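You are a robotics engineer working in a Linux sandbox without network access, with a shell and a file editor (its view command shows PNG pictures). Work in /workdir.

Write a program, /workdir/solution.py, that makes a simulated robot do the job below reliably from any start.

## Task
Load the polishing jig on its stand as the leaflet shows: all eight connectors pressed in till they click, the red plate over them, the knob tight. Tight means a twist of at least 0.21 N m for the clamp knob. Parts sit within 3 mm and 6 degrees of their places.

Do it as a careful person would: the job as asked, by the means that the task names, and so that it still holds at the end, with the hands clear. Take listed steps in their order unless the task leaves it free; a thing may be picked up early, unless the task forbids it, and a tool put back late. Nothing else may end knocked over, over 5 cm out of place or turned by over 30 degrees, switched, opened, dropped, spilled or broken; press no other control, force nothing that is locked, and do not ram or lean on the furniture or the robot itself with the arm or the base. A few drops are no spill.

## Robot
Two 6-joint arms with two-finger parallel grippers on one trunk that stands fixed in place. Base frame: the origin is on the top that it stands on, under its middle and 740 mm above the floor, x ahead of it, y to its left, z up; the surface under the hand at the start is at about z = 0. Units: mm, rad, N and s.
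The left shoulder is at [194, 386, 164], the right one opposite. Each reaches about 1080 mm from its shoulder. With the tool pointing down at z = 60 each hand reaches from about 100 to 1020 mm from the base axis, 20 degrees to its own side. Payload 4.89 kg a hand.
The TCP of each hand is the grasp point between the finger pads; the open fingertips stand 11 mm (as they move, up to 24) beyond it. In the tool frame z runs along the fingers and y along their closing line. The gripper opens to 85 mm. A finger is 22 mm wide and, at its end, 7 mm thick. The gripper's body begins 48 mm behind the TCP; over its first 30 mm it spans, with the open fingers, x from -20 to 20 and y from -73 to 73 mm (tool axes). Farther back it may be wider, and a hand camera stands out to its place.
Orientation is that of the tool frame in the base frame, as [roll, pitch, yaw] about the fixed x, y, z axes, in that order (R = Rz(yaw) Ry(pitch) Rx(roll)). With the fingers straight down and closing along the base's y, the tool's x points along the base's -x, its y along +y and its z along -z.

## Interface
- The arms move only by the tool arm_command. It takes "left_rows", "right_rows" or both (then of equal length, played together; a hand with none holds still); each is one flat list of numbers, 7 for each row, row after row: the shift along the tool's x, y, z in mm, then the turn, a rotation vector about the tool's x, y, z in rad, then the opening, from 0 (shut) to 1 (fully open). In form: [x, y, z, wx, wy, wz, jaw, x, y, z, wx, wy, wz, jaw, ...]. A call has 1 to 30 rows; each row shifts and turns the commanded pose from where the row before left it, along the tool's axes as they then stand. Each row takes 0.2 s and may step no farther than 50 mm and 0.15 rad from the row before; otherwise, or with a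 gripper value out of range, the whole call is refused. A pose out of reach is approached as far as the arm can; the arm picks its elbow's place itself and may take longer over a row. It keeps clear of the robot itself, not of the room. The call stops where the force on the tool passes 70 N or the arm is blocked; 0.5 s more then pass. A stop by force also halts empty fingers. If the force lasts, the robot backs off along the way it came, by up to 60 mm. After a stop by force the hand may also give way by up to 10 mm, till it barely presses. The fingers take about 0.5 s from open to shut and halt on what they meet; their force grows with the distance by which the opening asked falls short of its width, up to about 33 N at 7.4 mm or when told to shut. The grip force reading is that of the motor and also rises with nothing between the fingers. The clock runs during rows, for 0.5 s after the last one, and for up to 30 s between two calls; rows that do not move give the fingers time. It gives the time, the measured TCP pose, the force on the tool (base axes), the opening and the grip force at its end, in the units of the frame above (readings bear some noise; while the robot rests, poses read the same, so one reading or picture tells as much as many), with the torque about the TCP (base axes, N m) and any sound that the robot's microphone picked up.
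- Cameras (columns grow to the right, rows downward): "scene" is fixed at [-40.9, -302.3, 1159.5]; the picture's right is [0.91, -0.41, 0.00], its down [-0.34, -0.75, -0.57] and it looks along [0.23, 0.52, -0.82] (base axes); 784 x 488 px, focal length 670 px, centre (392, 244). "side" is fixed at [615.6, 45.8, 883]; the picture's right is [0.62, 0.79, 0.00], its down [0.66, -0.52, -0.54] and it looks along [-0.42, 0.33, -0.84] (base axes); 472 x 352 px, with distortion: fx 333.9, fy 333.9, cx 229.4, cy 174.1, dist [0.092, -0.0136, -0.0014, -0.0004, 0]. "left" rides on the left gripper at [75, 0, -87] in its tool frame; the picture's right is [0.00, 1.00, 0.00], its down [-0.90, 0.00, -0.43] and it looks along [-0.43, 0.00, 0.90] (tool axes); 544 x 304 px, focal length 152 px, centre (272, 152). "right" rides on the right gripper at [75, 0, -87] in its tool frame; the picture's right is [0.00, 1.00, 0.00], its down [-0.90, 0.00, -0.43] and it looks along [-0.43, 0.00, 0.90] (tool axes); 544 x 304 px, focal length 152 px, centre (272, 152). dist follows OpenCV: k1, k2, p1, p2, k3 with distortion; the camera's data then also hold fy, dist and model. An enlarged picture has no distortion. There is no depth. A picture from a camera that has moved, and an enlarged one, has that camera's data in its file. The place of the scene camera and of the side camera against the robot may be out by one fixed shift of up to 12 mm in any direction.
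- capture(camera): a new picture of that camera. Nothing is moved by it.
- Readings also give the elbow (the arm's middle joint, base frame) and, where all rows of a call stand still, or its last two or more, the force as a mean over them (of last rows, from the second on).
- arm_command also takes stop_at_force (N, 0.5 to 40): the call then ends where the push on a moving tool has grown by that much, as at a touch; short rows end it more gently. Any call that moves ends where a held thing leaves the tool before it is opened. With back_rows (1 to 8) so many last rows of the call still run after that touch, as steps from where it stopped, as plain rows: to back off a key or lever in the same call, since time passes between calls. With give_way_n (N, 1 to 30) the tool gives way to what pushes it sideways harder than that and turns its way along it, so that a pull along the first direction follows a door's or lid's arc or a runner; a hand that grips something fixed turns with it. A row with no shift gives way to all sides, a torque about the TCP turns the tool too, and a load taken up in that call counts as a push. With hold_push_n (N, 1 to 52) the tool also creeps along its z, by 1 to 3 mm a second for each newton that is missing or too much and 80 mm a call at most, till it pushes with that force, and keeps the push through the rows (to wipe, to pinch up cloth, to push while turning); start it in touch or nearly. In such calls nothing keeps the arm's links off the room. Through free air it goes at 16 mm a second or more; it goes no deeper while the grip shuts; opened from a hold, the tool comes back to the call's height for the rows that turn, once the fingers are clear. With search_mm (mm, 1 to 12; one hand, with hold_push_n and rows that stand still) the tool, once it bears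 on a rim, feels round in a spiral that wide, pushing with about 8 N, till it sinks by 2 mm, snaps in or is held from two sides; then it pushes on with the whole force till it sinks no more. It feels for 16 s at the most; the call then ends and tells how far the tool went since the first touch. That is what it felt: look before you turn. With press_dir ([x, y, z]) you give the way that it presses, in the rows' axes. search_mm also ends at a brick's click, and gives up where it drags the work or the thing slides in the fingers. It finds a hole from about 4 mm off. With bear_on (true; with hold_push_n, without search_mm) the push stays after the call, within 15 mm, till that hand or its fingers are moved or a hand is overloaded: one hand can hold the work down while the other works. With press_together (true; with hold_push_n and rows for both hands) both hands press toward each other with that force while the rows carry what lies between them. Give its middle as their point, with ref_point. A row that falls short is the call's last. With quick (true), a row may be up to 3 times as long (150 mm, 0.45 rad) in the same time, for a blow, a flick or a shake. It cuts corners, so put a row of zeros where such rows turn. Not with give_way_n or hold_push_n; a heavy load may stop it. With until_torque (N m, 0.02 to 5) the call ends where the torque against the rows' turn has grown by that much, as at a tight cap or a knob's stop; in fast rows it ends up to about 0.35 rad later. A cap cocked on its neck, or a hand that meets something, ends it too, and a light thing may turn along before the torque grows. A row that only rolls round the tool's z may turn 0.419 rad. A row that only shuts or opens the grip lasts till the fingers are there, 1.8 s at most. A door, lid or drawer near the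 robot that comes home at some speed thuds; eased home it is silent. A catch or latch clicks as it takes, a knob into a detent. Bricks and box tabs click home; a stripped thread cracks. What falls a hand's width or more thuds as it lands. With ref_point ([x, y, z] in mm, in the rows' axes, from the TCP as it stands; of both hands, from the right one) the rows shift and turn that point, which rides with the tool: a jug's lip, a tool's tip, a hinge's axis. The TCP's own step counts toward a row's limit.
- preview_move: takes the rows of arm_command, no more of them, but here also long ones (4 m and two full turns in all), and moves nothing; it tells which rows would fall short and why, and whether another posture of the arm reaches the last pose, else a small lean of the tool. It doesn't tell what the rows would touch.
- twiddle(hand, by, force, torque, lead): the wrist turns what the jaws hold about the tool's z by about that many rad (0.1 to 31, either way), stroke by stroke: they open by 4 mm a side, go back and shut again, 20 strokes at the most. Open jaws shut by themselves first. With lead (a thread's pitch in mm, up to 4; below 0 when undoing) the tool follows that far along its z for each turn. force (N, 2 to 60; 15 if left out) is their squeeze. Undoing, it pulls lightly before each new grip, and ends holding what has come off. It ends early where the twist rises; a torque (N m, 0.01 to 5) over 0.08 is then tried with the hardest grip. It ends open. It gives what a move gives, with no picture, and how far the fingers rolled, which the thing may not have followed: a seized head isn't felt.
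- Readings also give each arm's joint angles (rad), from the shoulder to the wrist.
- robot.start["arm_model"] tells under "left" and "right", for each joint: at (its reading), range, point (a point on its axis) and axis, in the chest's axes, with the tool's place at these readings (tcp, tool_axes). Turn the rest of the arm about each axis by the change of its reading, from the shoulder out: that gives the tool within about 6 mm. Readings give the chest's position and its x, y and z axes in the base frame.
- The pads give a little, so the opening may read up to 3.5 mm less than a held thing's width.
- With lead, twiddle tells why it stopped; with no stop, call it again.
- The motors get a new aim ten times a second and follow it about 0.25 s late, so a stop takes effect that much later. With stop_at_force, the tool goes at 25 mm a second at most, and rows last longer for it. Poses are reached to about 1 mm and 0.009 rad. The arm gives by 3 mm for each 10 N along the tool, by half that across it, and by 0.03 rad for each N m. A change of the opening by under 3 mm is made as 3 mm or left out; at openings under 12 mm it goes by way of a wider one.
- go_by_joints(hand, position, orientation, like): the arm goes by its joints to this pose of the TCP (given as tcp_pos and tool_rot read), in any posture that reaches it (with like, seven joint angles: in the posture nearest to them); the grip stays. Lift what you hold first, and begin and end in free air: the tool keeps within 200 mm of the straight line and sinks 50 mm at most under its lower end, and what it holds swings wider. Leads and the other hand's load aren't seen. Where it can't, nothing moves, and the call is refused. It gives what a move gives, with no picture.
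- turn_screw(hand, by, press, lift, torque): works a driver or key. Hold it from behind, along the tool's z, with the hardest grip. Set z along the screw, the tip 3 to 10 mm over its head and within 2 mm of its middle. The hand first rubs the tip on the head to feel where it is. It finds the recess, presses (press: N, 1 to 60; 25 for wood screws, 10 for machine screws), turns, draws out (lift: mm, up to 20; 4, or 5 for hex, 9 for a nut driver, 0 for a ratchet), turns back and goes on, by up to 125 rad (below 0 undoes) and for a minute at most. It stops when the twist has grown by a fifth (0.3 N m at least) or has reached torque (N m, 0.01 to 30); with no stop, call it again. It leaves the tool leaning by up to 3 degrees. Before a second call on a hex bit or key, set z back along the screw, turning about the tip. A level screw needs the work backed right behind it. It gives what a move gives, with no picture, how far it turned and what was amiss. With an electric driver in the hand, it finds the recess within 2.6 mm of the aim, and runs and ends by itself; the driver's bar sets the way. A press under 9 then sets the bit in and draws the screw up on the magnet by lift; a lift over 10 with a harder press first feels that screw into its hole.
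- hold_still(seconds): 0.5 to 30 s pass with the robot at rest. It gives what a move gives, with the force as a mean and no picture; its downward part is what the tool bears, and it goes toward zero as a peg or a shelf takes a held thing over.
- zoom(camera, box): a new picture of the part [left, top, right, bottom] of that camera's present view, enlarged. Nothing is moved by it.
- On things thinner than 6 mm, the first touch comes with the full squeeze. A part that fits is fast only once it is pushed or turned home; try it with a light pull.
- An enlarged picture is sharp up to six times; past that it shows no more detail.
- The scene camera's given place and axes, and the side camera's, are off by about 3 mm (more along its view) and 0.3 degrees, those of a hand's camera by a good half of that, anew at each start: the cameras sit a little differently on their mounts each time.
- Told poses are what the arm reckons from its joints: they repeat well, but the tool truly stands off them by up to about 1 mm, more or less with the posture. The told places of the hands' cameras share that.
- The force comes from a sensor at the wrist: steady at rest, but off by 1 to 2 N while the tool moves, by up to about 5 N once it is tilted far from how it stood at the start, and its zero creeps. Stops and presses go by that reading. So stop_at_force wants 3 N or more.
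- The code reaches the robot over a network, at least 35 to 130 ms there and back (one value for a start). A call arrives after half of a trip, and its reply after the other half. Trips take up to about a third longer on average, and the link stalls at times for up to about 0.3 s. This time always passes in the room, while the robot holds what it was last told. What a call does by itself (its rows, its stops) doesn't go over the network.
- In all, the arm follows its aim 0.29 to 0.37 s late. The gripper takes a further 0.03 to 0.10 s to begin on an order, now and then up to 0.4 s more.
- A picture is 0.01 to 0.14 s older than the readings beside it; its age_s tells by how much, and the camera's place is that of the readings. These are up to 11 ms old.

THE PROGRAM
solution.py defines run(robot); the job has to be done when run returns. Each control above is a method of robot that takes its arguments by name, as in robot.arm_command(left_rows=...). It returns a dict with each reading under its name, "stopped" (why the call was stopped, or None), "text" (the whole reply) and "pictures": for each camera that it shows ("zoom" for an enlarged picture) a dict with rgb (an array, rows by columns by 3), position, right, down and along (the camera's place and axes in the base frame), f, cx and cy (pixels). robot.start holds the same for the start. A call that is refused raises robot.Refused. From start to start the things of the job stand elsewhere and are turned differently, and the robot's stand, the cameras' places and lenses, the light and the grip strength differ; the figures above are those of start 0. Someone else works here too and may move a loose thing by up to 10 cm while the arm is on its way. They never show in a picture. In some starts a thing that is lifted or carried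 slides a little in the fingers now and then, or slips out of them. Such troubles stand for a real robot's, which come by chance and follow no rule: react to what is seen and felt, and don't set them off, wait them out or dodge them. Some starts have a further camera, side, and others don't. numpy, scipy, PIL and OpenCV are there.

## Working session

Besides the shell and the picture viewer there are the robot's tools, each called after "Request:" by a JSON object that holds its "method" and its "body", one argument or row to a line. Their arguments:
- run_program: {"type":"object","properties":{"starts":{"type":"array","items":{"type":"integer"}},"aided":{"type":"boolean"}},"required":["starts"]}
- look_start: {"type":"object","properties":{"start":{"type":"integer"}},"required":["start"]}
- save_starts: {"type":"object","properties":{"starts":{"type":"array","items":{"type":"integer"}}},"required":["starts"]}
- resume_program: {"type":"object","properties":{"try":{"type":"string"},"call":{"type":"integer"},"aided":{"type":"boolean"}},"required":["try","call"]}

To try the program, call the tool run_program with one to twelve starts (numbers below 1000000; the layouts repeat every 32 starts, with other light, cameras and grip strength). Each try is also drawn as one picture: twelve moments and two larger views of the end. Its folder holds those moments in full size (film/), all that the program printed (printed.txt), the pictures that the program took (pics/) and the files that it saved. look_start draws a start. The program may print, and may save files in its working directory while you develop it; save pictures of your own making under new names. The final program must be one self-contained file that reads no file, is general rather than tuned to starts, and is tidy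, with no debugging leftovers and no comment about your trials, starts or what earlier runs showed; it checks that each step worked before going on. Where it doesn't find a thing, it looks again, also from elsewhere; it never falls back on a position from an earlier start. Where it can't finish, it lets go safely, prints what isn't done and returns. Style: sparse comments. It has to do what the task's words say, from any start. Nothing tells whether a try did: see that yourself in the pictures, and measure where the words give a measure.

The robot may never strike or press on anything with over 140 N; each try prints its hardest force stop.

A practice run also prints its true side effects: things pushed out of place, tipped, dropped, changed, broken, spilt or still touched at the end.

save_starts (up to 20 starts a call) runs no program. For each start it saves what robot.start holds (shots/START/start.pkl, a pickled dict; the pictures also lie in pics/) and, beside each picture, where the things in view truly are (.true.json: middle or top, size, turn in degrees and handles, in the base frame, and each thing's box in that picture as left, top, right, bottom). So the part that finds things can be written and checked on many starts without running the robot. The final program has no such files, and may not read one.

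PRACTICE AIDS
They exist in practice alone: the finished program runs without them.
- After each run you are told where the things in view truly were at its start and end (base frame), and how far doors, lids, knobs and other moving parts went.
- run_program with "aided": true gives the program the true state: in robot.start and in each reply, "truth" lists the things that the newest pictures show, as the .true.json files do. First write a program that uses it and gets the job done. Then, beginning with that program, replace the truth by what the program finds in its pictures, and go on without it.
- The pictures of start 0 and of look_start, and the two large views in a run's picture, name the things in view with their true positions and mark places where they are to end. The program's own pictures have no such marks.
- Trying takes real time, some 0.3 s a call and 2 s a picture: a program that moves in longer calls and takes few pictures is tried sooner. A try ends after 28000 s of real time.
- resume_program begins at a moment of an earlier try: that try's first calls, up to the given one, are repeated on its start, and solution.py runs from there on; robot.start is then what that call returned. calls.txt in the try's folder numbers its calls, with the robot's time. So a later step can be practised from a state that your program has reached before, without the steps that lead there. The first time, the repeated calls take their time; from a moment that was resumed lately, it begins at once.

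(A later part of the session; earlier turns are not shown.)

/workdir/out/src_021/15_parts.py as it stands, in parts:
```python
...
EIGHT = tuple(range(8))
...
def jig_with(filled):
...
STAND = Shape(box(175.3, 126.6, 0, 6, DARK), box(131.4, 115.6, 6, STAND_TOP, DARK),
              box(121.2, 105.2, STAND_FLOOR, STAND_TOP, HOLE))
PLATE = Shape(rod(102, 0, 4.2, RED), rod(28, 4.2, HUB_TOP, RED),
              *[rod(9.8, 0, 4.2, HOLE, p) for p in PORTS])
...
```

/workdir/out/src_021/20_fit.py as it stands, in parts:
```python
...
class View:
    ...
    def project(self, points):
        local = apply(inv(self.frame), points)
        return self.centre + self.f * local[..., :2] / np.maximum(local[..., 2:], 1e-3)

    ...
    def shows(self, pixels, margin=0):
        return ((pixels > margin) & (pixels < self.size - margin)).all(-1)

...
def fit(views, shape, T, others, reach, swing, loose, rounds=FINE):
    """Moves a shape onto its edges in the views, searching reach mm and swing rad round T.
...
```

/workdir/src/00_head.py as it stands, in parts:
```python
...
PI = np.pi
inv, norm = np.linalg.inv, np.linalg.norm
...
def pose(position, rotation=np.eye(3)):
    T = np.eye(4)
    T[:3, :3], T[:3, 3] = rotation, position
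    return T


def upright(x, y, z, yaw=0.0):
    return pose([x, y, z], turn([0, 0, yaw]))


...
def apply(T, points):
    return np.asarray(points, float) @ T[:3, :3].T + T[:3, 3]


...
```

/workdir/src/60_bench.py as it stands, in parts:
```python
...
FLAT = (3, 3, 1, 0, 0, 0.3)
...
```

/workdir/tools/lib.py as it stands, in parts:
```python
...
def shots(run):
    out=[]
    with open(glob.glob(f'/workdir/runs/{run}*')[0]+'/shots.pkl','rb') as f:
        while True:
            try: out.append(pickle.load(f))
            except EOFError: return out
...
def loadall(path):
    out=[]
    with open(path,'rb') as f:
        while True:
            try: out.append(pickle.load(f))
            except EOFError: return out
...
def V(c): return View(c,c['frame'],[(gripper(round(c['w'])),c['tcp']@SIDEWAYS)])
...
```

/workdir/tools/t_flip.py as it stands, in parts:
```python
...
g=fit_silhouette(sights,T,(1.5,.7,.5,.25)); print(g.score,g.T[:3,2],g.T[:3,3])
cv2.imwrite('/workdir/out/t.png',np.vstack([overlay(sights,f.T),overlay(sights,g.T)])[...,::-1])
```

Request:
{"method": "run_program", "body": {
  "starts": [2,3,4,10,23,24,25,27,8,13,18],
  "aided": true
}}

```text
start 2: the program ran to its end; ended at 944 s after 679 calls; force stops 0; side effects: none; picture: runs/025_start2/film.png
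truly, at the start (base frame, mm): eight-port jig middle [134.0, 728.0, 34.0], turned 86.0 degrees; hold-down plate middle [325.0, 661.0, 11.0], turned 36.0 degrees; clamp knob middle [397.0, 436.0, 10.0], turned 55.0 degrees; unpolished connector middle [313.0, 325.0, 44.0], turned -72.0 degrees; unpolished connector middle [322.0, 296.0, 44.0], turned -72.0 degrees; unpolished connector middle [331.0, 268.0, 44.0], turned -72.0 degrees; unpolished connector middle [341.0, 239.0, 44.0], turned -72.0 degrees; unpolished connector middle [358.0, 340.0, 44.0], turned -72.0 degrees; unpolished connector middle [368.0, 311.0, 44.0], turned -72.0 degrees; unpolished connector middle [377.0, 283.0, 44.0], turned -72.0 degrees; unpolished connector middle [386.0, 254.0, 44.0], turned -72.0 degrees; clamp bar middle [370.0, -75.0, 10.0], turned -89.0 degrees; plug saddle middle [290.0, -75.0, 18.0], turned -92.0 degrees; plug saddle middle [205.0, -75.0, 18.0], turned -88.0 degrees; connector holder middle [349.0, 289.0, 13.0], turned -72.0 degrees; leaflet middle [572.0, 497.0, 133.0], turned -91.0 degrees
truly, at the end (base frame, mm): eight-port jig middle [250.0, 470.0, 56.0], turned -91.0 degrees; hold-down plate middle [250.0, 470.0, 66.0], turned 178.0 degrees; clamp knob middle [250.0, 470.0, 87.0], turned -155.0 degrees; unpolished connector middle [279.0, 498.0, 58.0], turned -91.0 degrees; unpolished connector middle [290.0, 470.0, 58.0], turned 89.0 degrees; unpolished connector middle [222.0, 499.0, 58.0], turned 90.0 degrees; unpolished connector middle [251.0, 510.0, 58.0], turned -91.0 degrees; unpolished connector middle [250.0, 430.0, 58.0], turned 89.0 degrees; unpolished connector middle [210.0, 470.0, 58.0], turned 90.0 degrees; unpolished connector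 middle [222.0, 442.0, 58.0], turned 90.0 degrees; unpolished connector middle [278.0, 441.0, 58.0], turned -91.0 degrees; connector holder middle [349.0, 289.0, 13.0], turned -72.0 degrees; fixture base middle [250.0, -320.0, 57.0], turned -90.0 degrees; leaflet middle [569.0, -320.0, 133.0], turned -90.0 degrees; leaflet middle [572.0, 497.0, 133.0], turned -91.0 degrees; orange field plug middle [352.0, -490.0, 14.0], turned -88.0 degrees
The jig is loaded and its knob is tight.

start 3: the program ran to its end; ended at 1466 s after 1201 calls; force stops 0; side effects: none; picture: runs/025_start3/film.png
truly, at the start (base frame, mm): eight-port jig middle [228.0, 702.0, 34.0], turned 64.0 degrees; hold-down plate middle [374.0, 670.0, 11.0], turned -83.0 degrees; clamp knob middle [299.0, 577.0, 10.0], turned 7.0 degrees; unpolished connector middle [317.0, 285.0, 44.0], turned -122.0 degrees; unpolished connector middle [301.0, 260.0, 44.0], turned -122.0 degrees; unpolished connector middle [285.0, 234.0, 44.0], turned -122.0 degrees; unpolished connector middle [269.0, 209.0, 44.0], turned -122.0 degrees; unpolished connector middle [357.0, 259.0, 44.0], turned -122.0 degrees; unpolished connector middle [341.0, 234.0, 44.0], turned -122.0 degrees; unpolished connector middle [325.0, 209.0, 44.0], turned -122.0 degrees; unpolished connector middle [309.0, 183.0, 44.0], turned -122.0 degrees; clamp bar middle [370.0, -75.0, 10.0], turned -89.0 degrees; plug saddle middle [290.0, -75.0, 18.0], turned -92.0 degrees; connector holder middle [313.0, 234.0, 13.0], turned -122.0 degrees; plug saddle middle [205.0, -75.0, 18.0], turned -88.0 degrees; leaflet middle [569.0, -320.0, 133.0], turned -90.0 degrees
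truly, at the end (base frame, mm): eight-port jig middle [250.0, 470.0, 56.0], turned -91.0 degrees; hold-down plate middle [250.0, 470.0, 66.0], turned 45.0 degrees; clamp knob middle [250.0, 470.0, 87.0], turned 85.0 degrees; unpolished connector middle [251.0, 510.0, 58.0], turned 89.0 degrees; unpolished connector middle [278.0, 441.0, 58.0], turned -91.0 degrees; unpolished connector middle [290.0, 469.0, 58.0], turned -91.0 degrees; unpolished connector middle [279.0, 498.0, 58.0], turned 90.0 degrees; unpolished connector middle [222.0, 498.0, 58.0], turned 90.0 degrees; unpolished connector middle [222.0, 442.0, 58.0], turned 89.0 degrees; unpolished connector middle [250.0, 430.0, 58.0], turned 89.0 degrees; unpolished connector middle [210.0, 470.0, 59.0], turned 89.0 degrees; connector holder middle [313.0, 234.0, 13.0], turned -122.0 degrees; fixture base middle [250.0, -320.0, 57.0], turned -90.0 degrees; leaflet middle [566.0, 494.0, 133.0], turned -92.0 degrees; leaflet middle [569.0, -320.0, 133.0], turned -90.0 degrees; orange field plug middle [352.0, -490.0, 14.0], turned -88.0 degrees
The jig is loaded and its knob is tight.

start 4: the program ran to its end; ended at 932 s after 715 calls; force stops 0; side effects: none; picture: runs/025_start4/film.png
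truly, at the start (base frame, mm): eight-port jig middle [83.0, -99.0, 34.0], turned -125.0 degrees; hold-down plate middle [76.0, 109.0, 11.0], turned 130.0 degrees; clamp knob middle [296.0, -160.0, 10.0], turned 68.0 degrees; unpolished connector middle [207.0, -345.0, 44.0], turned -65.0 degrees; unpolished connector middle [219.0, -373.0, 44.0], turned -65.0 degrees; unpolished connector middle [232.0, -400.0, 44.0], turned -65.0 degrees; unpolished connector middle [244.0, -427.0, 44.0], turned -65.0 degrees; unpolished connector middle [250.0, -325.0, 44.0], turned -65.0 degrees; unpolished connector middle [263.0, -353.0, 44.0], turned -65.0 degrees; unpolished connector middle [275.0, -380.0, 44.0], turned -65.0 degrees; unpolished connector middle [288.0, -407.0, 44.0], turned -65.0 degrees; leaflet middle [418.0, -30.0, 133.0], turned -47.0 degrees; leaflet middle [570.0, 344.0, 133.0], turned 135.0 degrees
truly, at the end (base frame, mm): eight-port jig middle [198.0, -198.0, 56.0], turned 134.0 degrees; hold-down plate middle [198.0, -198.0, 66.0], turned -2.0 degrees; clamp knob middle [198.0, -198.0, 87.0], turned 58.0 degrees; unpolished connector middle [198.0, -158.0, 58.0], turned -45.0 degrees; unpolished connector middle [170.0, -169.0, 58.0], turned -46.0 degrees; unpolished connector middle [158.0, -198.0, 58.0], turned -45.0 degrees; unpolished connector middle [238.0, -198.0, 58.0], turned 134.0 degrees; unpolished connector middle [226.0, -226.0, 58.0], turned -45.0 degrees; unpolished connector middle [198.0, -238.0, 58.0], turned -46.0 degrees; unpolished connector middle [226.0, -170.0, 58.0], turned 135.0 degrees; unpolished connector middle [169.0, -226.0, 58.0], turned -45.0 degrees; leaflet middle [570.0, 344.0, 133.0], turned 135.0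 degrees; connector holder middle [247.0, -376.0, 13.0], turned -65.0 degrees; leaflet middle [418.0, -30.0, 133.0], turned -47.0 degrees
The jig is loaded and its knob is tight.

start 10: the program ran to its end; ended at 1077 s after 841 calls; force stops 0; side effects: none; picture: runs/025_start10/film.png
truly, at the start (base frame, mm): eight-port jig middle [192.0, 647.0, 34.0], turned 59.0 degrees; hold-down plate middle [390.0, 744.0, 11.0], turned 90.0 degrees; clamp knob middle [329.0, 461.0, 10.0], turned 56.0 degrees; unpolished connector middle [246.0, 286.0, 44.0], turned -90.0 degrees; unpolished connector middle [245.0, 256.0, 44.0], turned -90.0 degrees; unpolished connector middle [245.0, 226.0, 44.0], turned -90.0 degrees; unpolished connector middle [245.0, 196.0, 44.0], turned -90.0 degrees; unpolished connector middle [294.0, 286.0, 44.0], turned -90.0 degrees; unpolished connector middle [293.0, 256.0, 44.0], turned -90.0 degrees; unpolished connector middle [293.0, 226.0, 44.0], turned -90.0 degrees; unpolished connector middle [293.0, 196.0, 44.0], turned -90.0 degrees; clamp bar middle [370.0, -75.0, 10.0], turned -89.0 degrees; plug saddle middle [290.0, -75.0, 18.0], turned -92.0 degrees; plug saddle middle [205.0, -75.0, 18.0], turned -88.0 degrees; connector holder middle [269.0, 241.0, 13.0], turned -90.0 degrees; leaflet middle [569.0, -320.0, 133.0], turned -90.0 degrees
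truly, at the end (base frame, mm): eight-port jig middle [250.0, 470.0, 56.0], turned -91.0 degrees; hold-down plate middle [250.0, 470.0, 66.0], turned -135.0 degrees; clamp knob middle [250.0, 470.0, 87.0], turned 51.0 degrees; unpolished connector middle [279.0, 498.0, 58.0], turned -90.0 degrees; unpolished connector middle [290.0, 469.0, 58.0], turned -91.0 degrees; unpolished connector middle [251.0, 510.0, 58.0], turned -91.0 degrees; unpolished connector middle [222.0, 442.0, 58.0], turned 90.0 degrees; unpolished connector middle [222.0, 498.0, 58.0], turned -91.0 degrees; unpolished connector middle [278.0, 441.0, 58.0], turned -91.0 degrees; unpolished connector middle [250.0, 430.0, 58.0], turned 90.0 degrees; unpolished connector middle [210.0, 470.0, 59.0], turned 89.0 degrees; leaflet middle [523.0, 431.0, 133.0], turned -93.0 degrees; connector holder middle [269.0, 241.0, 13.0], turned -90.0 degrees; fixture base middle [250.0, -320.0, 57.0], turned -90.0 degrees; leaflet middle [569.0, -320.0, 133.0], turned -90.0 degrees; orange field plug middle [352.0, -490.0, 14.0], turned -88.0 degrees
The jig is loaded and its knob is tight.

start 23: the program ran to its end; ended at 1160 s after 897 calls; force stops 0; side effects: none; picture: runs/025_start23/film.png
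truly, at the start (base frame, mm): eight-port jig middle [136.0, 677.0, 34.0], turned 104.0 degrees; hold-down plate middle [343.0, 656.0, 11.0], turned 147.0 degrees; clamp knob middle [375.0, 389.0, 10.0], turned -173.0 degrees; unpolished connector middle [312.0, 293.0, 44.0], turned -62.0 degrees; unpolished connector middle [326.0, 267.0, 44.0], turned -62.0 degrees; unpolished connector middle [341.0, 240.0, 44.0], turned -62.0 degrees; unpolished connector middle [355.0, 214.0, 44.0], turned -62.0 degrees; unpolished connector middle [354.0, 316.0, 44.0], turned -62.0 degrees; unpolished connector middle [369.0, 289.0, 44.0], turned -62.0 degrees; unpolished connector middle [383.0, 263.0, 44.0], turned -62.0 degrees; unpolished connector middle [397.0, 236.0, 44.0], turned -62.0 degrees; clamp bar middle [370.0, -75.0, 10.0], turned -89.0 degrees; leaflet middle [565.0, 438.0, 133.0], turned -93.0 degrees; plug saddle middle [290.0, -75.0, 18.0], turned -92.0 degrees; connector holder middle [355.0, 265.0, 13.0], turned -62.0 degrees; plug saddle middle [205.0, -75.0, 18.0], turned -88.0 degrees
truly, at the end (base frame, mm): eight-port jig middle [250.0, 470.0, 56.0], turned 89.0 degrees; hold-down plate middle [250.0, 470.0, 66.0], turned -90.0 degrees; clamp knob middle [250.0, 470.0, 87.0], turned -27.0 degrees; unpolished connector middle [222.0, 498.0, 58.0], turned 90.0 degrees; unpolished connector middle [279.0, 498.0, 58.0], turned -90.0 degrees; unpolished connector middle [278.0, 441.0, 58.0], turned -91.0 degrees; unpolished connector middle [251.0, 510.0, 58.0], turned -91.0 degrees; unpolished connector middle [210.0, 470.0, 58.0], turned 89.0 degrees; unpolished connector middle [250.0, 429.0, 58.0], turned 90.0 degrees; unpolished connector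 middle [222.0, 442.0, 58.0], turned 89.0 degrees; unpolished connector middle [290.0, 469.0, 58.0], turned 89.0 degrees; leaflet middle [569.0, -320.0, 133.0], turned -90.0 degrees; connector holder middle [355.0, 265.0, 13.0], turned -62.0 degrees; leaflet middle [565.0, 438.0, 133.0], turned -93.0 degrees; fixture base middle [250.0, -320.0, 57.0], turned -90.0 degrees; orange field plug middle [352.0, -490.0, 14.0], turned -88.0 degrees
The jig is loaded and its knob is tight.

start 24: the program ran to its end; ended at 1063 s after 831 calls; force stops 0; side effects: none; picture: runs/025_start24/film.png
truly, at the start (base frame, mm): eight-port jig middle [54.0, 738.0, 34.0], turned -167.0 degrees; hold-down plate middle [326.0, 779.0, 11.0], turned 45.0 degrees; clamp knob middle [400.0, 492.0, 10.0], turned -38.0 degrees; unpolished connector middle [307.0, 386.0, 44.0], turned -75.0 degrees; unpolished connector middle [314.0, 357.0, 44.0], turned -75.0 degrees; unpolished connector middle [322.0, 328.0, 44.0], turned -75.0 degrees; unpolished connector middle [330.0, 299.0, 44.0], turned -75.0 degrees; unpolished connector middle [353.0, 398.0, 44.0], turned -75.0 degrees; unpolished connector middle [361.0, 369.0, 44.0], turned -75.0 degrees; unpolished connector middle [369.0, 340.0, 44.0], turned -75.0 degrees; unpolished connector middle [376.0, 311.0, 44.0], turned -75.0 degrees; leaflet middle [544.0, 457.0, 133.0], turned -92.0 degrees; connector holder middle [342.0, 348.0, 13.0], turned -75.0 degrees; clamp bar middle [370.0, 25.0, 10.0], turned -89.0 degrees; plug saddle middle [290.0, 25.0, 18.0], turned -92.0 degrees; plug saddle middle [205.0, 25.0, 18.0], turned -88.0 degrees
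truly, at the end (base frame, mm): eight-port jig middle [250.0, 570.0, 56.0], turned 89.0 degrees; hold-down plate middle [250.0, 570.0, 67.0], turned 44.0 degrees; clamp knob middle [250.0, 570.0, 88.0], turned -16.0 degrees; unpolished connector middle [222.0, 598.0, 58.0], turned -91.0 degrees; unpolished connector middle [250.0, 530.0, 59.0], turned -91.0 degrees; unpolished connector middle [290.0, 570.0, 59.0], turned -90.0 degrees; unpolished connector middle [210.0, 571.0, 58.0], turned 89.0 degrees; unpolished connector middle [250.0, 610.0, 59.0], turned -90.0 degrees; unpolished connector middle [221.0, 542.0, 58.0], turned 89.0 degrees; unpolished connector middle [278.0, 598.0, 58.0], turned 89.0 degrees; unpolished connector middle [278.0, 541.0, 58.0], turned 90.0 degrees; connector holder middle [342.0, 348.0, 13.0], turned -75.0 degrees; orange field plug middle [352.0, -390.0, 14.0], turned -88.0 degrees; fixture base middle [250.0, -220.0, 57.0], turned -90.0 degrees; leaflet middle [544.0, 457.0, 133.0], turned -92.0 degrees; leaflet middle [569.0, -220.0, 133.0], turned -90.0 degrees
The jig is loaded and its knob is tight.

start 25: the program ran to its end; ended at 843 s after 594 calls; force stops 0; side effects: none; picture: runs/025_start25/film.png
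truly, at the start (base frame, mm): eight-port jig middle [215.0, 683.0, 34.0], turned -101.0 degrees; hold-down plate middle [405.0, 562.0, 11.0], turned -138.0 degrees; clamp knob middle [188.0, 334.0, 10.0], turned -53.0 degrees; unpolished connector middle [286.0, 288.0, 44.0], turned -94.0 degrees; unpolished connector middle [284.0, 258.0, 44.0], turned -94.0 degrees; unpolished connector middle [282.0, 228.0, 44.0], turned -94.0 degrees; unpolished connector middle [280.0, 198.0, 44.0], turned -94.0 degrees; unpolished connector middle [334.0, 285.0, 44.0], turned -94.0 degrees; unpolished connector middle [332.0, 255.0, 44.0], turned -94.0 degrees; unpolished connector middle [330.0, 225.0, 44.0], turned -94.0 degrees; unpolished connector middle [328.0, 195.0, 44.0], turned -94.0 degrees; clamp bar middle [420.0, -125.0, 10.0], turned -89.0 degrees; plug saddle middle [340.0, -125.0, 18.0], turned -92.0 degrees; connector holder middle [307.0, 241.0, 13.0], turned -94.0 degrees; plug saddle middle [255.0, -125.0, 18.0], turned -88.0 degrees; leaflet middle [619.0, 420.0, 133.0], turned -90.0 degrees
truly, at the end (base frame, mm): eight-port jig middle [300.0, 420.0, 56.0], turned -91.0 degrees; hold-down plate middle [300.0, 420.0, 66.0], turned 180.0 degrees; clamp knob middle [300.0, 420.0, 87.0], turned -133.0 degrees; unpolished connector middle [329.0, 448.0, 58.0], turned -91.0 degrees; unpolished connector middle [272.0, 392.0, 58.0], turned -91.0 degrees; unpolished connector middle [340.0, 419.0, 58.0], turned 89.0 degrees; unpolished connector middle [300.0, 380.0, 58.0], turned 89.0 degrees; unpolished connector middle [272.0, 448.0, 58.0], turned -90.0 degrees; unpolished connector middle [260.0, 420.0, 58.0], turned 89.0 degrees; unpolished connector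 middle [328.0, 391.0, 58.0], turned 89.0 degrees; unpolished connector middle [301.0, 460.0, 58.0], turned 89.0 degrees; connector holder middle [307.0, 241.0, 13.0], turned -94.0 degrees; fixture base middle [300.0, -370.0, 57.0], turned -90.0 degrees; leaflet middle [619.0, 420.0, 133.0], turned -90.0 degrees; plug saddle middle [340.0, -125.0, 18.0], turned -92.0 degrees; plug saddle middle [255.0, -125.0, 18.0], turned -88.0 degrees
The jig is loaded and its knob is tight.

start 27: the program ran to its end; ended at 1676 s after 1530 calls; force stops 0; side effects: none; picture: runs/025_start27/film.png
truly, at the start (base frame, mm): eight-port jig middle [131.0, 699.0, 34.0], turned -98.0 degrees; hold-down plate middle [311.0, 789.0, 11.0], turned 18.0 degrees; clamp knob middle [404.0, 654.0, 10.0], turned 122.0 degrees; unpolished connector middle [242.0, 416.0, 44.0], turned -70.0 degrees; unpolished connector middle [252.0, 388.0, 44.0], turned -70.0 degrees; unpolished connector middle [263.0, 360.0, 44.0], turned -70.0 degrees; unpolished connector middle [273.0, 332.0, 44.0], turned -70.0 degrees; unpolished connector middle [287.0, 433.0, 44.0], turned -70.0 degrees; unpolished connector middle [297.0, 405.0, 44.0], turned -70.0 degrees; unpolished connector middle [308.0, 377.0, 44.0], turned -70.0 degrees; unpolished connector middle [318.0, 349.0, 44.0], turned -70.0 degrees; clamp bar middle [370.0, 25.0, 10.0], turned -89.0 degrees; plug saddle middle [290.0, 25.0, 18.0], turned -92.0 degrees; plug saddle middle [205.0, 25.0, 18.0], turned -88.0 degrees; leaflet middle [569.0, -220.0, 133.0], turned -90.0 degrees; fixture base middle [250.0, -220.0, 57.0], turned -90.0 degrees
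truly, at the end (base frame, mm): eight-port jig middle [250.0, 570.0, 56.0], turned -91.0 degrees; hold-down plate middle [250.0, 569.0, 66.0], turned 0.0 degrees; clamp knob middle [250.0, 570.0, 87.0], turned 130.0 degrees; unpolished connector middle [279.0, 598.0, 58.0], turned 89.0 degrees; unpolished connector middle [251.0, 610.0, 58.0], turned 90.0 degrees; unpolished connector middle [222.0, 598.0, 58.0], turned 89.0 degrees; unpolished connector middle [210.0, 570.0, 58.0], turned 90.0 degrees; unpolished connector middle [222.0, 542.0, 58.0], turned -91.0 degrees; unpolished connector middle [278.0, 541.0, 58.0], turned 89.0 degrees; unpolished connector middle [250.0, 530.0, 59.0], turned -91.0 degrees; unpolished connector middle [290.0, 570.0, 58.0], turned -90.0 degrees; connector holder middle [280.0, 383.0, 13.0], turned -70.0 degrees; orange field plug middle [352.0, -390.0, 14.0], turned -88.0 degrees; fixture base middle [250.0, -220.0, 57.0], turned -90.0 degrees; leaflet middle [569.0, 570.0, 133.0], turned -90.0 degrees; leaflet middle [569.0, -220.0, 133.0], turned -90.0 degrees
The jig is loaded and its knob is tight.

start 8: the program ran to its end; ended at 1218 s after 975 calls; force stops 0; side effects: pj knob on the floor; picture: runs/025_start8/film.png
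truly, at the start (base frame, mm): eight-port jig middle [242.0, 696.0, 34.0], turned -79.0 degrees; hold-down plate middle [501.0, 689.0, 11.0], turned 150.0 degrees; clamp knob middle [324.0, 550.0, 10.0], turned -22.0 degrees; unpolished connector middle [233.0, 304.0, 44.0], turned -87.0 degrees; unpolished connector middle [235.0, 274.0, 44.0], turned -87.0 degrees; unpolished connector middle [236.0, 244.0, 44.0], turned -87.0 degrees; unpolished connector middle [238.0, 214.0, 44.0], turned -87.0 degrees; unpolished connector middle [281.0, 306.0, 44.0], turned -87.0 degrees; unpolished connector middle [283.0, 276.0, 44.0], turned -87.0 degrees; unpolished connector middle [284.0, 247.0, 44.0], turned -87.0 degrees; unpolished connector middle [286.0, 217.0, 44.0], turned -87.0 degrees; clamp bar middle [420.0, -125.0, 10.0], turned -89.0 degrees; plug saddle middle [340.0, -125.0, 18.0], turned -92.0 degrees; leaflet middle [591.0, 384.0, 133.0], turned -93.0 degrees; connector holder middle [260.0, 260.0, 13.0], turned -87.0 degrees; plug saddle middle [255.0, -125.0, 18.0], turned -88.0 degrees
truly, at the end (base frame, mm): eight-port jig middle [300.0, 420.0, 56.0], turned -90.0 degrees; hold-down plate middle [300.0, 419.0, 67.0], turned -180.0 degrees; clamp knob middle [-876.0, 883.0, -725.0], turned 52.0 degrees; unpolished connector middle [328.0, 391.0, 58.0], turned 90.0 degrees; unpolished connector middle [341.0, 420.0, 58.0], turned -90.0 degrees; unpolished connector middle [329.0, 448.0, 59.0], turned -90.0 degrees; unpolished connector middle [300.0, 380.0, 58.0], turned 90.0 degrees; unpolished connector middle [272.0, 391.0, 58.0], turned -90.0 degrees; unpolished connector middle [272.0, 448.0, 59.0], turned -90.0 degrees; unpolished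 connector middle [260.0, 419.0, 59.0], turned 90.0 degrees; unpolished connector middle [300.0, 460.0, 58.0], turned 90.0 degrees; leaflet middle [619.0, -370.0, 133.0], turned -90.0 degrees; clamp bar middle [420.0, -125.0, 10.0], turned -89.0 degrees; fixture base middle [300.0, -370.0, 57.0], turned -90.0 degrees; plug saddle middle [340.0, -125.0, 18.0], turned -92.0 degrees; orange field plug middle [402.0, -540.0, 14.0], turned -88.0 degrees
Stopped, as the knob can't be found. Not done: the knob tight.

start 13: the program ran to its end; ended at 1230 s after 867 calls; force stops 0; side effects: none; picture: runs/025_start13/film.png
truly, at the start (base frame, mm): eight-port jig middle [231.0, 611.0, 34.0], turned 85.0 degrees; hold-down plate middle [373.0, 637.0, 11.0], turned -168.0 degrees; clamp knob middle [436.0, 415.0, 10.0], turned -30.0 degrees; unpolished connector middle [256.0, 253.0, 44.0], turned -91.0 degrees; unpolished connector middle [256.0, 223.0, 44.0], turned -91.0 degrees; unpolished connector middle [255.0, 193.0, 44.0], turned -91.0 degrees; unpolished connector middle [255.0, 163.0, 44.0], turned -91.0 degrees; unpolished connector middle [304.0, 253.0, 44.0], turned -91.0 degrees; unpolished connector middle [304.0, 223.0, 44.0], turned -91.0 degrees; unpolished connector middle [303.0, 193.0, 44.0], turned -91.0 degrees; unpolished connector middle [303.0, 163.0, 44.0], turned -91.0 degrees; leaflet middle [626.0, 440.0, 133.0], turned -89.0 degrees; clamp bar middle [420.0, -125.0, 10.0], turned -89.0 degrees; connector holder middle [279.0, 208.0, 13.0], turned -91.0 degrees; plug saddle middle [340.0, -125.0, 18.0], turned -92.0 degrees; plug saddle middle [255.0, -125.0, 18.0], turned -88.0 degrees
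truly, at the end (base frame, mm): eight-port jig middle [300.0, 410.0, 60.0], turned 90.0 degrees; hold-down plate middle [300.0, 411.0, 70.0], turned -178.0 degrees; clamp knob middle [423.0, 255.0, 15.0], turned -90.0 degrees; unpolished connector middle [272.0, 381.0, 63.0], turned -90.0 degrees; unpolished connector middle [330.0, 384.0, 63.0], turned 90.0 degrees; unpolished connector middle [339.0, 411.0, 62.0], turned 90.0 degrees; unpolished connector middle [302.0, 370.0, 63.0], turned 90.0 degrees; unpolished connector middle [260.0, 409.0, 61.0], turned 90.0 degrees; unpolished connector middle [271.0, 438.0, 60.0], turned -90.0 degrees; unpolished connector middle [328.0, 439.0, 60.0], turned -89.0 degrees; unpolished connector middle [299.0, 450.0, 59.0], turned 90.0 degrees; connector holder middle [279.0, 208.0, 13.0], turned -91.0 degrees; leaflet middle [626.0, 440.0, 133.0], turned -89.0 degrees; fixture base middle [300.0, -370.0, 57.0], turned -90.0 degrees; plug saddle middle [340.0, -125.0, 18.0], turned -92.0 degrees; plug saddle middle [255.0, -125.0, 18.0], turned -88.0 degrees
Stopped, as the knob had to be set down on its way. Not done: the knob tight.

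start 18: the program ran to its end; ended at 1326 s after 1086 calls; force stops 0; side effects: none; picture: runs/025_start18/film.png
truly, at the start (base frame, mm): eight-port jig middle [292.0, 196.0, 34.0], turned 37.0 degrees; hold-down plate middle [420.0, -113.0, 11.0], turned 71.0 degrees; clamp knob middle [144.0, -305.0, 10.0], turned -47.0 degrees; unpolished connector middle [308.0, -257.0, 44.0], turned -104.0 degrees; unpolished connector middle [301.0, -286.0, 44.0], turned -104.0 degrees; unpolished connector middle [293.0, -315.0, 44.0], turned -104.0 degrees; unpolished connector middle [286.0, -344.0, 44.0], turned -104.0 degrees; unpolished connector middle [355.0, -268.0, 44.0], turned -104.0 degrees; unpolished connector middle [347.0, -297.0, 44.0], turned -104.0 degrees; unpolished connector middle [340.0, -327.0, 44.0], turned -104.0 degrees; unpolished connector middle [332.0, -356.0, 44.0], turned -104.0 degrees; leaflet middle [628.0, -84.0, 133.0], turned -90.0 degrees; clamp bar middle [420.0, -625.0, 10.0], turned -89.0 degrees; plug saddle middle [340.0, -625.0, 18.0], turned -92.0 degrees; plug saddle middle [255.0, -625.0, 18.0], turned -88.0 degrees; leaflet middle [619.0, -870.0, 133.0], turned -90.0 degrees
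truly, at the end (base frame, mm): eight-port jig middle [300.0, -80.0, 56.0], turned 89.0 degrees; hold-down plate middle [300.0, -80.0, 66.0], turned 44.0 degrees; clamp knob middle [300.0, -80.0, 87.0], turned 115.0 degrees; unpolished connector middle [300.0, -120.0, 58.0], turned -90.0 degrees; unpolished connector middle [271.0, -108.0, 58.0], turned -90.0 degrees; unpolished connector middle [300.0, -40.0, 58.0], turned -91.0 degrees; unpolished connector middle [272.0, -51.0, 58.0], turned 89.0 degrees; unpolished connector middle [328.0, -109.0, 58.0], turned -90.0 degrees; unpolished connector middle [329.0, -52.0, 58.0], turned -90.0 degrees; unpolished connector middle [340.0, -80.0, 58.0], turned -90.0 degrees; unpolished connector middle [260.0, -80.0, 58.0], turned -90.0 degrees; connector holder middle [320.0, -306.0, 13.0], turned -104.0 degrees; leaflet middle [628.0, -84.0, 133.0], turned -90.0 degrees
The jig is loaded and its knob is tight.
```

```bash
cd /workdir; tools/sm 025; grep -h TILTS runs/025_start*/log.txt | tr '\n' ' '; echo; head -75 runs/025_start13/log.txt | grep -v '^\. ' | cut -c1-170;  grep -E 'match (stand|jig)' runs/025_start13/log.txt | cut -c1-100
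```

```text
025_start10 snaps 8 presses 11 pushed 0 twist 0.35 n 32 thud 0 | 
025_start13 snaps 8 presses 14 pushed 0 twist  n 0 thud 2 | load_knob let go on purpose;load_knob the knob had to be set down on its way;load_knob the knob had to be set down on its way;load_knob the knob had to be set down on its way;load_knob let go on purpose;load_knob the knob had to be set down on its way;load_knob the knob had to be set down on its way;load_knob the knob had to be set down on its way;
025_start18 snaps 8 presses 29 pushed 0 twist 0.37 n 26 thud 1 | load_plate let go on purpose;load_plate the plate doesn't go into its place;load_knob let go on purpose;
025_start2 snaps 8 presses 11 pushed 0 twist 0.37 n 8 thud 0 | 
025_start23 snaps 8 presses 12 pushed 0 twist 0.43 n 6 thud 0 | load_connector the connector has shifted too far in the fingers;load_connector the connector has shifted too far in the fingers;load_connector the connector has shifted too far in the fingers;
025_start24 snaps 8 presses 13 pushed 0 twist 0.33 n 38 thud 0 | load_connector the connector has shifted too far in the fingers;
025_start25 snaps 8 presses 11 pushed 0 twist 0.36 n 4 thud 0 | 
025_start27 snaps 8 presses 59 pushed 0 twist 0.39 n 11 thud 0 | load_plate the plate doesn't go into its place;load_plate the plate doesn't go into its place;
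025_start3 snaps 8 presses 30 pushed 0 twist 0.34 n 36 thud 0 | load_jig the fingers missed the jig;load_connector the connector doesn't go into its place;
025_start4 snaps 8 presses 12 pushed 0 twist 0.44 n 25 thud 1 | load_connector the connector slipped out of the fingers;
025_start8 snaps 8 presses 11 pushed 0 twist  n 0 thud 3 | load_jig let go on purpose;load_jig let go on purpose;load_plate let go on purpose;load_knob let go on purpose;
TILTS [0, 0, 0, 1, 1, 0, 0, 0] TILTS [0, 0, 0, 2, 1, 1, 2, 1] TILTS [1, 0, 0, 0, 1, 0, 1, 0] TILTS [0, 0, 0, 1, 0, 0, 1, 0] TILTS [0, 0, 0, 0, 0, 1, 1, 1] TILTS [0, 1, 1, 1, 1, 0, 0, 2] TILTS [2, 0, 0, 2, 0, 2, 2, 0] TILTS [2, 2, 1, 1, 1, 1, 0, 2] TILTS [0, 1, 4, 2, 0, 1, 0, 2] TILTS [2, 0, 3, 0, 1, 0, 1, 2] TILTS [5, 0, 1, 1, 1, 0, 0, 0] TILTS [4, 0, 4, 1, 1, 0, 0, 0] TILTS [0, 0, 1, 0, 0, 0, 0, 0] TILTS [0, 0, 1, 0, 0, 0, 0, 0] TILTS [0, 2, 2, 0, 1, 1, 0, 1] TILTS [1, 1, 2, 0, 1, 1, 0, 1] 
STEP load_jig 2.4
CAL left 0.77 [-2.41 -0.61 -0.16]
  match stand 2 [298.9 418.8 0.6 y90.0 t0.0] sc 0.76 n 210
FOUND stand [298.9 418.8 0.6 y90.0 t0.0]
CAL left 1.0 [-2.46 -0.63 -0.02]
  match jig 5 [231.4 609.9 0.4 y85.5 t0.0] sc 1.00 n 319
FOUND jig [231.4 609.9 0.4 y85.5 t0.0]
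PLAN left None 4 -> None 4 hold 0 lean 0.0 cost 0.03 0.03
  match stand 6 [298.8 419.5 0.1 y90.0 t0.0] sc 1.00 n 166
  match jig 7 [230.7 610.3 0.5 y85.5 t0.0] sc 1.00 n 460
  gripped 18.0 [-0.4 0.0 45.3 y60.2 t0.4]
  in hand jig 8 [-0.35 -0.11 -0.06 0.09 0.09 0.02] 0.96 324 true [-0.12 0.31 1.14] yaw 0 tilt 0
  pressed 0.0 0.0 left [0.77 -0.02 0.31] []
  match jig 9 [299.1 419.4 22.6 y90.0 t0.0] sc 0.99 n 436
STEP load_connector 66.2
  match holder 11 [278.3 207.7 0.7 y89.3 t0.0] sc 0.90 n 253
FOUND holder [278.3 207.7 0.7 y89.3 t0.0]
PLAN left 7 1 -> 2 3 hold 2 lean -0.1 cost 0.09 0.13
  match holder 12 [279.2 207.7 0.3 y89.4 t0.0] sc 0.74 n 526
  gripped 8.8 [2.0 0.0 41.8 y89.9 t5.7]
  match stand 2 [298.9 418.8 0.6 y90.0 t0.0] sc 0.76 n 210
  match jig 5 [231.4 609.9 0.4 y85.5 t0.0] sc 1.00 n 319
  match stand 6 [298.8 419.5 0.1 y90.0 t0.0] sc 1.00 n 166
  match jig 7 [230.7 610.3 0.5 y85.5 t0.0] sc 1.00 n 460
  match jig 9 [299.1 419.4 22.6 y90.0 t0.0] sc 0.99 n 436
  match jig 13 [299.5 419.8 22.8 y90.0 t0.0] sc 1.00 n 528
  match jig 16 [299.4 419.4 22.5 y90.0 t0.0] sc 0.88 n 454
  match jig 19 [300.3 419.1 22.8 y90.2 t0.0] sc 0.82 n 469
  match jig 22 [300.5 419.1 22.5 y89.9 t0.0] sc 0.87 n 380
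  match jig 25 [300.9 419.0 22.8 y90.0 t0.0] sc 0.89 n 528
  match jig 28 [300.5 418.8 22.8 y90.0 t0.0] sc 0.86 n 618
  match jig 32 [301.1 419.1 22.2 y90.0 t0.0] sc 0.83 n 450
  match jig 35 [300.8 419.0 22.3 y90.0 t0.0] sc 0.74 n 383
  match jig 40 [300.8 418.7 22.8 y90.0 t0.0] sc 0.91 n 385
  match jig 48 [300.4 418.8 23.4 y90.0 t0.0] sc 0.83 n 264
  match jig 71 [300.4 418.6 23.3 y90.0 t0.0] sc 0.77 n 266
```

```bash
cd /workdir && n=$(grep -n 'STEP load_knob' runs/025_start13/log.txt | head -1 | cut -d: -f1); tail -n +$n runs/025_start13/log.txt | grep -v -E '^\. |preview|out of reach' | cut -c1-200 | head -80; tail -n +$n runs/025_start13/log.txt | awk '/^[.!]/' | python3 -c "
import sys,re
for l in sys.stdin:
    f=[float(x) for x in re.search(r'f \[(.*?)\]',l)[1].split()]
    if max(map(abs,f))>4: print(l[:150].rstrip())
" | head -20
```

```text
STEP load_knob 552.7
  match knob 47 [435.5 414.0 0.0 y0.0 t0.0] sc 0.84 n 56
FOUND knob [435.5 414.0 0.0 y0.0 t0.0]
PLAN left None 27 -> None 16 hold 0 lean 0.0 cost 0.0 0.01
  match jig 48 [300.4 418.8 23.4 y90.0 t0.0] sc 0.83 n 264
  match knob 49 [435.7 414.3 0.0 y0.0 t0.0] sc 0.86 n 101
  gripped 29.6 [0.2 0.0 28.6 y-157.4 t0.1]
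! 591.0 l [300.4 418.6 148.5] f [0.50 0.20 -0.60] tq [0.00 0.09 0.01] w 44.4 {'heard': 'thud'}
SETBACK load_knob let go on purpose
STEP load_knob 593.2
TUMBLED knob [50, 51, 52] [300.4 418.5 20.0] [316.7 474.9 55.7 y-9.6 t76.4] sc 0.53 n 55 true [75.4 -85.6 -43.0] yaw 76 tilt 90
TUMBLED knob [53, 54, 55] [381.5 396.5 20.0] [401.3 394.0 16.4 y102.0 t88.0] sc 0.85 n 92 true [-0.11 0.96 -1.09] yaw -36 tilt 90
FOUND knob [401.3 394.0 16.4 y102.0 t88.0]
PLAN left None 12 -> None 0 hold 36 lean 0.0 cost 0.04 0.01
  match knob 57 [400.9 394.8 16.4 y102.0 t88.0] sc 0.62 n 120
  gripped 29.6 [-13.4 0.0 15.1 y82.0 t90.0]
! 692.6 l [301.4 600.5 30.9] f [0.50 0.50 0.10] tq [0.00 0.07 0.01] w 29.6 {'stopped': "row 10 (left hand): FORCE on the row's line, as far along as t"}
  set down [-0.30 0.50 -1.05 -0.01 0.00 -0.00]
SETBACK load_knob the knob had to be set down on its way
STEP load_knob 699.0
TUMBLED knob [58, 59, 60] [300.0 613.0 20.0] [299.4 612.3 15.0 y1.5 t89.2] sc 0.75 n 108 true [0.27 0.71 0.15] yaw -2 tilt 90
FOUND knob [299.4 612.3 15.0 y-178.5 t89.2]
PLAN left None 5 -> None 0 hold 36 lean 0.0 cost 0.07 0.0
  match knob 62 [299.9 613.1 15.0 y-178.5 t89.2] sc 0.70 n 120
  gripped 29.2 [-13.3 0.0 14.4 y90.0 t89.7]
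! 788.1 l [415.9 255.4 29.1] f [0.30 0.10 0.10] tq [0.01 0.02 0.03] w 29.2 {'stopped': "row 10 (left hand): FORCE on the row's line, as far along as t"}
  set down [0.50 -0.10 -2.75 0.00 0.00 -0.00]
SETBACK load_knob the knob had to be set down on its way
STEP load_knob 794.6
TUMBLED knob [63, 64, 65] [428.0 255.0 20.0] [427.7 254.5 15.8 y99.7 t88.9] sc 0.76 n 120 true [0.28 0.42 -0.62] yaw -10 tilt 90
FOUND knob [427.7 254.5 15.8 y99.7 t88.9]
PLAN left None 11 -> None 17 hold 32 lean 0.95 cost 0.43 0.48
  match knob 67 [427.8 254.3 15.8 y99.7 t88.9] sc 0.61 n 132
  gripped 29.2 [-14.5 0.0 29.2 y155.0 t54.5]
! 881.7 l [275.1 679.3 29.4] f [1.80 1.30 1.80] tq [0.08 0.26 -0.07] w 29.2 {'stopped': "row 8 (left hand): FORCE on the row's line, as far along as th"}
  set down [-0.23 -0.15 -1.23 -0.00 -0.00 0.00]
SETBACK load_knob the knob had to be set down on its way
STEP load_knob 888.0
TUMBLED knob [68, 69, 70] [270.0 665.0 20.0] [268.2 665.0 -1.8 y10.9 t5.7] sc 0.87 n 116 true [1.17 -0.18 1.82] yaw 82 tilt 0
FOUND knob [268.2 665.0 -1.8 y10.9 t0.0]
PLAN left None 32 -> None 16 hold 0 lean 0.0 cost 0.0 0.01
  match jig 71 [300.4 418.6 23.3 y90.0 t0.0] sc 0.77 n 266
  match knob 72 [270.1 664.3 -1.8 y10.9 t0.0] sc 0.87 n 116
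  gripped 29.6 [0.4 0.0 29.8 y-119.8 t0.1]
! 932.5 l [296.5 442.8 149.1] f [0.70 0.50 -0.50] tq [-0.05 0.12 0.01] w 44.4 {'heard': 'thud'}
SETBACK load_knob let go on purpose
STEP load_knob 934.6
TUMBLED knob [73, 74, 75] [296.7 442.9 20.0] [358.6 490.1 16.6 y56.1 t79.0] sc 0.34 n 58 true [-64.8 70.4 -8.48] yaw 51 tilt 180
TUMBLED knob [76, 77, 78] [274.0 564.0 20.0] [282.7 562.1 -7.3 y-28.7 t8.5] sc 0.72 n 126 true [0.31 0.06 7.37] yaw -44 tilt 180
FOUND knob [282.7 562.1 -7.3 y-28.7 t8.5]
PLAN left None 11 -> None 11 hold 19 lean -0.1 cost 0.2 0.05
  match knob 80 [283.4 561.3 -7.3 y-28.7 t8.5] sc 0.75 n 112
  gripped 30.0 [0.8 0.0 32.6 y165.0 t5.9]
  set down [-0.15 0.51 -6.35 -0.00 -0.01 0.00]
SETBACK load_knob the knob had to be set down on its way
STEP load_knob 1047.0
TUMBLED knob [81, 82, 83] [415.0 185.0 20.0] [415.1 185.2 -4.8 y4.1 t2.0] sc 0.79 n 128 true 
FOUND knob [415.1 185.2 20.3 y0.0 t0.0]
PLAN left None 13 -> None 12 hold 39 lean 0.92 cost 0.45 0.46
  match knob 85 [415.9 184.4 20.3 y0.0 t0.0] sc 0.53 n 113
  gripped 30.0 [-2.6 0.0 11.3 y161.3 t37.3]
! 1127.9 l [299.4 619.9 23.2] f [1.50 1.30 2.20] tq [0.08 0.30 -0.07] w 28.8 {'stopped': "row 11 (left hand): FORCE on the row's line, as far along as t"}
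  set down [0.50 0.82 -2.97 -0.00 -0.00 -0.00]
SETBACK load_knob the knob had to be set down on its way
STEP load_knob 1134.4
TUMBLED knob [86, 87, 88] [300.0 613.0 20.0] [299.7 613.7 15.3 y43.1 t89.4] sc 0.78 n 120 true [0.51 0.31 -0.18] yaw -45 tilt 90
FOUND knob [299.7 613.7 15.3 y-136.9 t89.4]
PLAN left None 12 -> None 0 hold 36 lean 0.0 cost 0.01 0.0
  match knob 90 [300.5 614.3 15.3 y-136.9 t89.4] sc 0.70 n 118
  gripped 28.8 [-13.1 0.0 15.2 y-143.2 t89.6]
! 1223.2 l [420.8 255.3 30.2] f [0.70 0.80 0.00] tq [-0.09 0.07 0.01] w 28.8 {'stopped': "row 11 (left hand): FORCE on the row's line, as far along as t"}
  set down [0.20 0.20 -1.45 -0.01 -0.01 -0.00]
SETBACK load_knob the knob had to be set down on its way
REAL 1572.08
```

```bash
cd /workdir/tools && python3 - <<'E'
from lib import *
S=loadall('/workdir/runs/025_start13/shots.pkl')
T=upright(300.4,418.8,22.8,PI/2); st=upright(299,419.4,0,PI/2)
ims=[]
for i in range(48,len(S)):
    v=V(S[i]); p=v.project(T[:3,3])
    if not v.shows(p,10): continue
    f=fit([v],jig_with(EIGHT),T,[(STAND,st),(PLATE,T@pose([0,0,33]))],0,0,FLAT)
    print(i,round(S[i]['t']),f.T[:3,3],round(f.score,2),f.count)
    s=v.f/apply(inv(v.frame),T[:3,3])[2]; w=int(220*s)
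    im=cv2.resize(cv2.getRectSubPix(v.rgb,(w,w),tuple(map(float,p))),(260,260)); cv2.putText(im,f"{i} t{S[i]['t']:.0f}",(4,18),0,.6,(255,255,0),2); ims.append(im)
ims=ims[-18:]
while len(ims)%6: ims.append(np.zeros_like(ims[0]))
cv2.imwrite('/workdir/out/t.png',np.vstack([np.hstack(ims[i:i+6]) for i in range(0,len(ims),6)])[...,::-1])
E
```

```text
48 571 [300.39 418.8   23.35] 0.81 266
50 597 [300.31 418.55  23.08] 0.92 178
51 601 [299.97 418.52  22.65] 0.73 255
52 607 [300.63 419.19  23.57] 0.76 268
56 635 [299.68 418.38  22.74] 0.96 57
61 729 [300.04 418.54  22.78] 0.93 56
66 823 [299.7  418.35  22.73] 0.95 59
71 911 [300.46 418.62  23.21] 0.75 268
73 938 [300.32 418.49  23.4 ] 0.84 154
74 943 [299.51 418.72  23.18] 0.66 273
75 948 [300.46 419.02  23.47] 0.8 284
76 956 [301.02 418.57  23.3 ] 0.8 160
78 965 [300.05 418.44  23.26] 0.91 96
79 980 [299.79 418.38  22.74] 0.93 57
84 1069 [299.83 418.53  22.75] 0.98 59
89 1164 [299.75 417.98  22.85] 0.3 57
```

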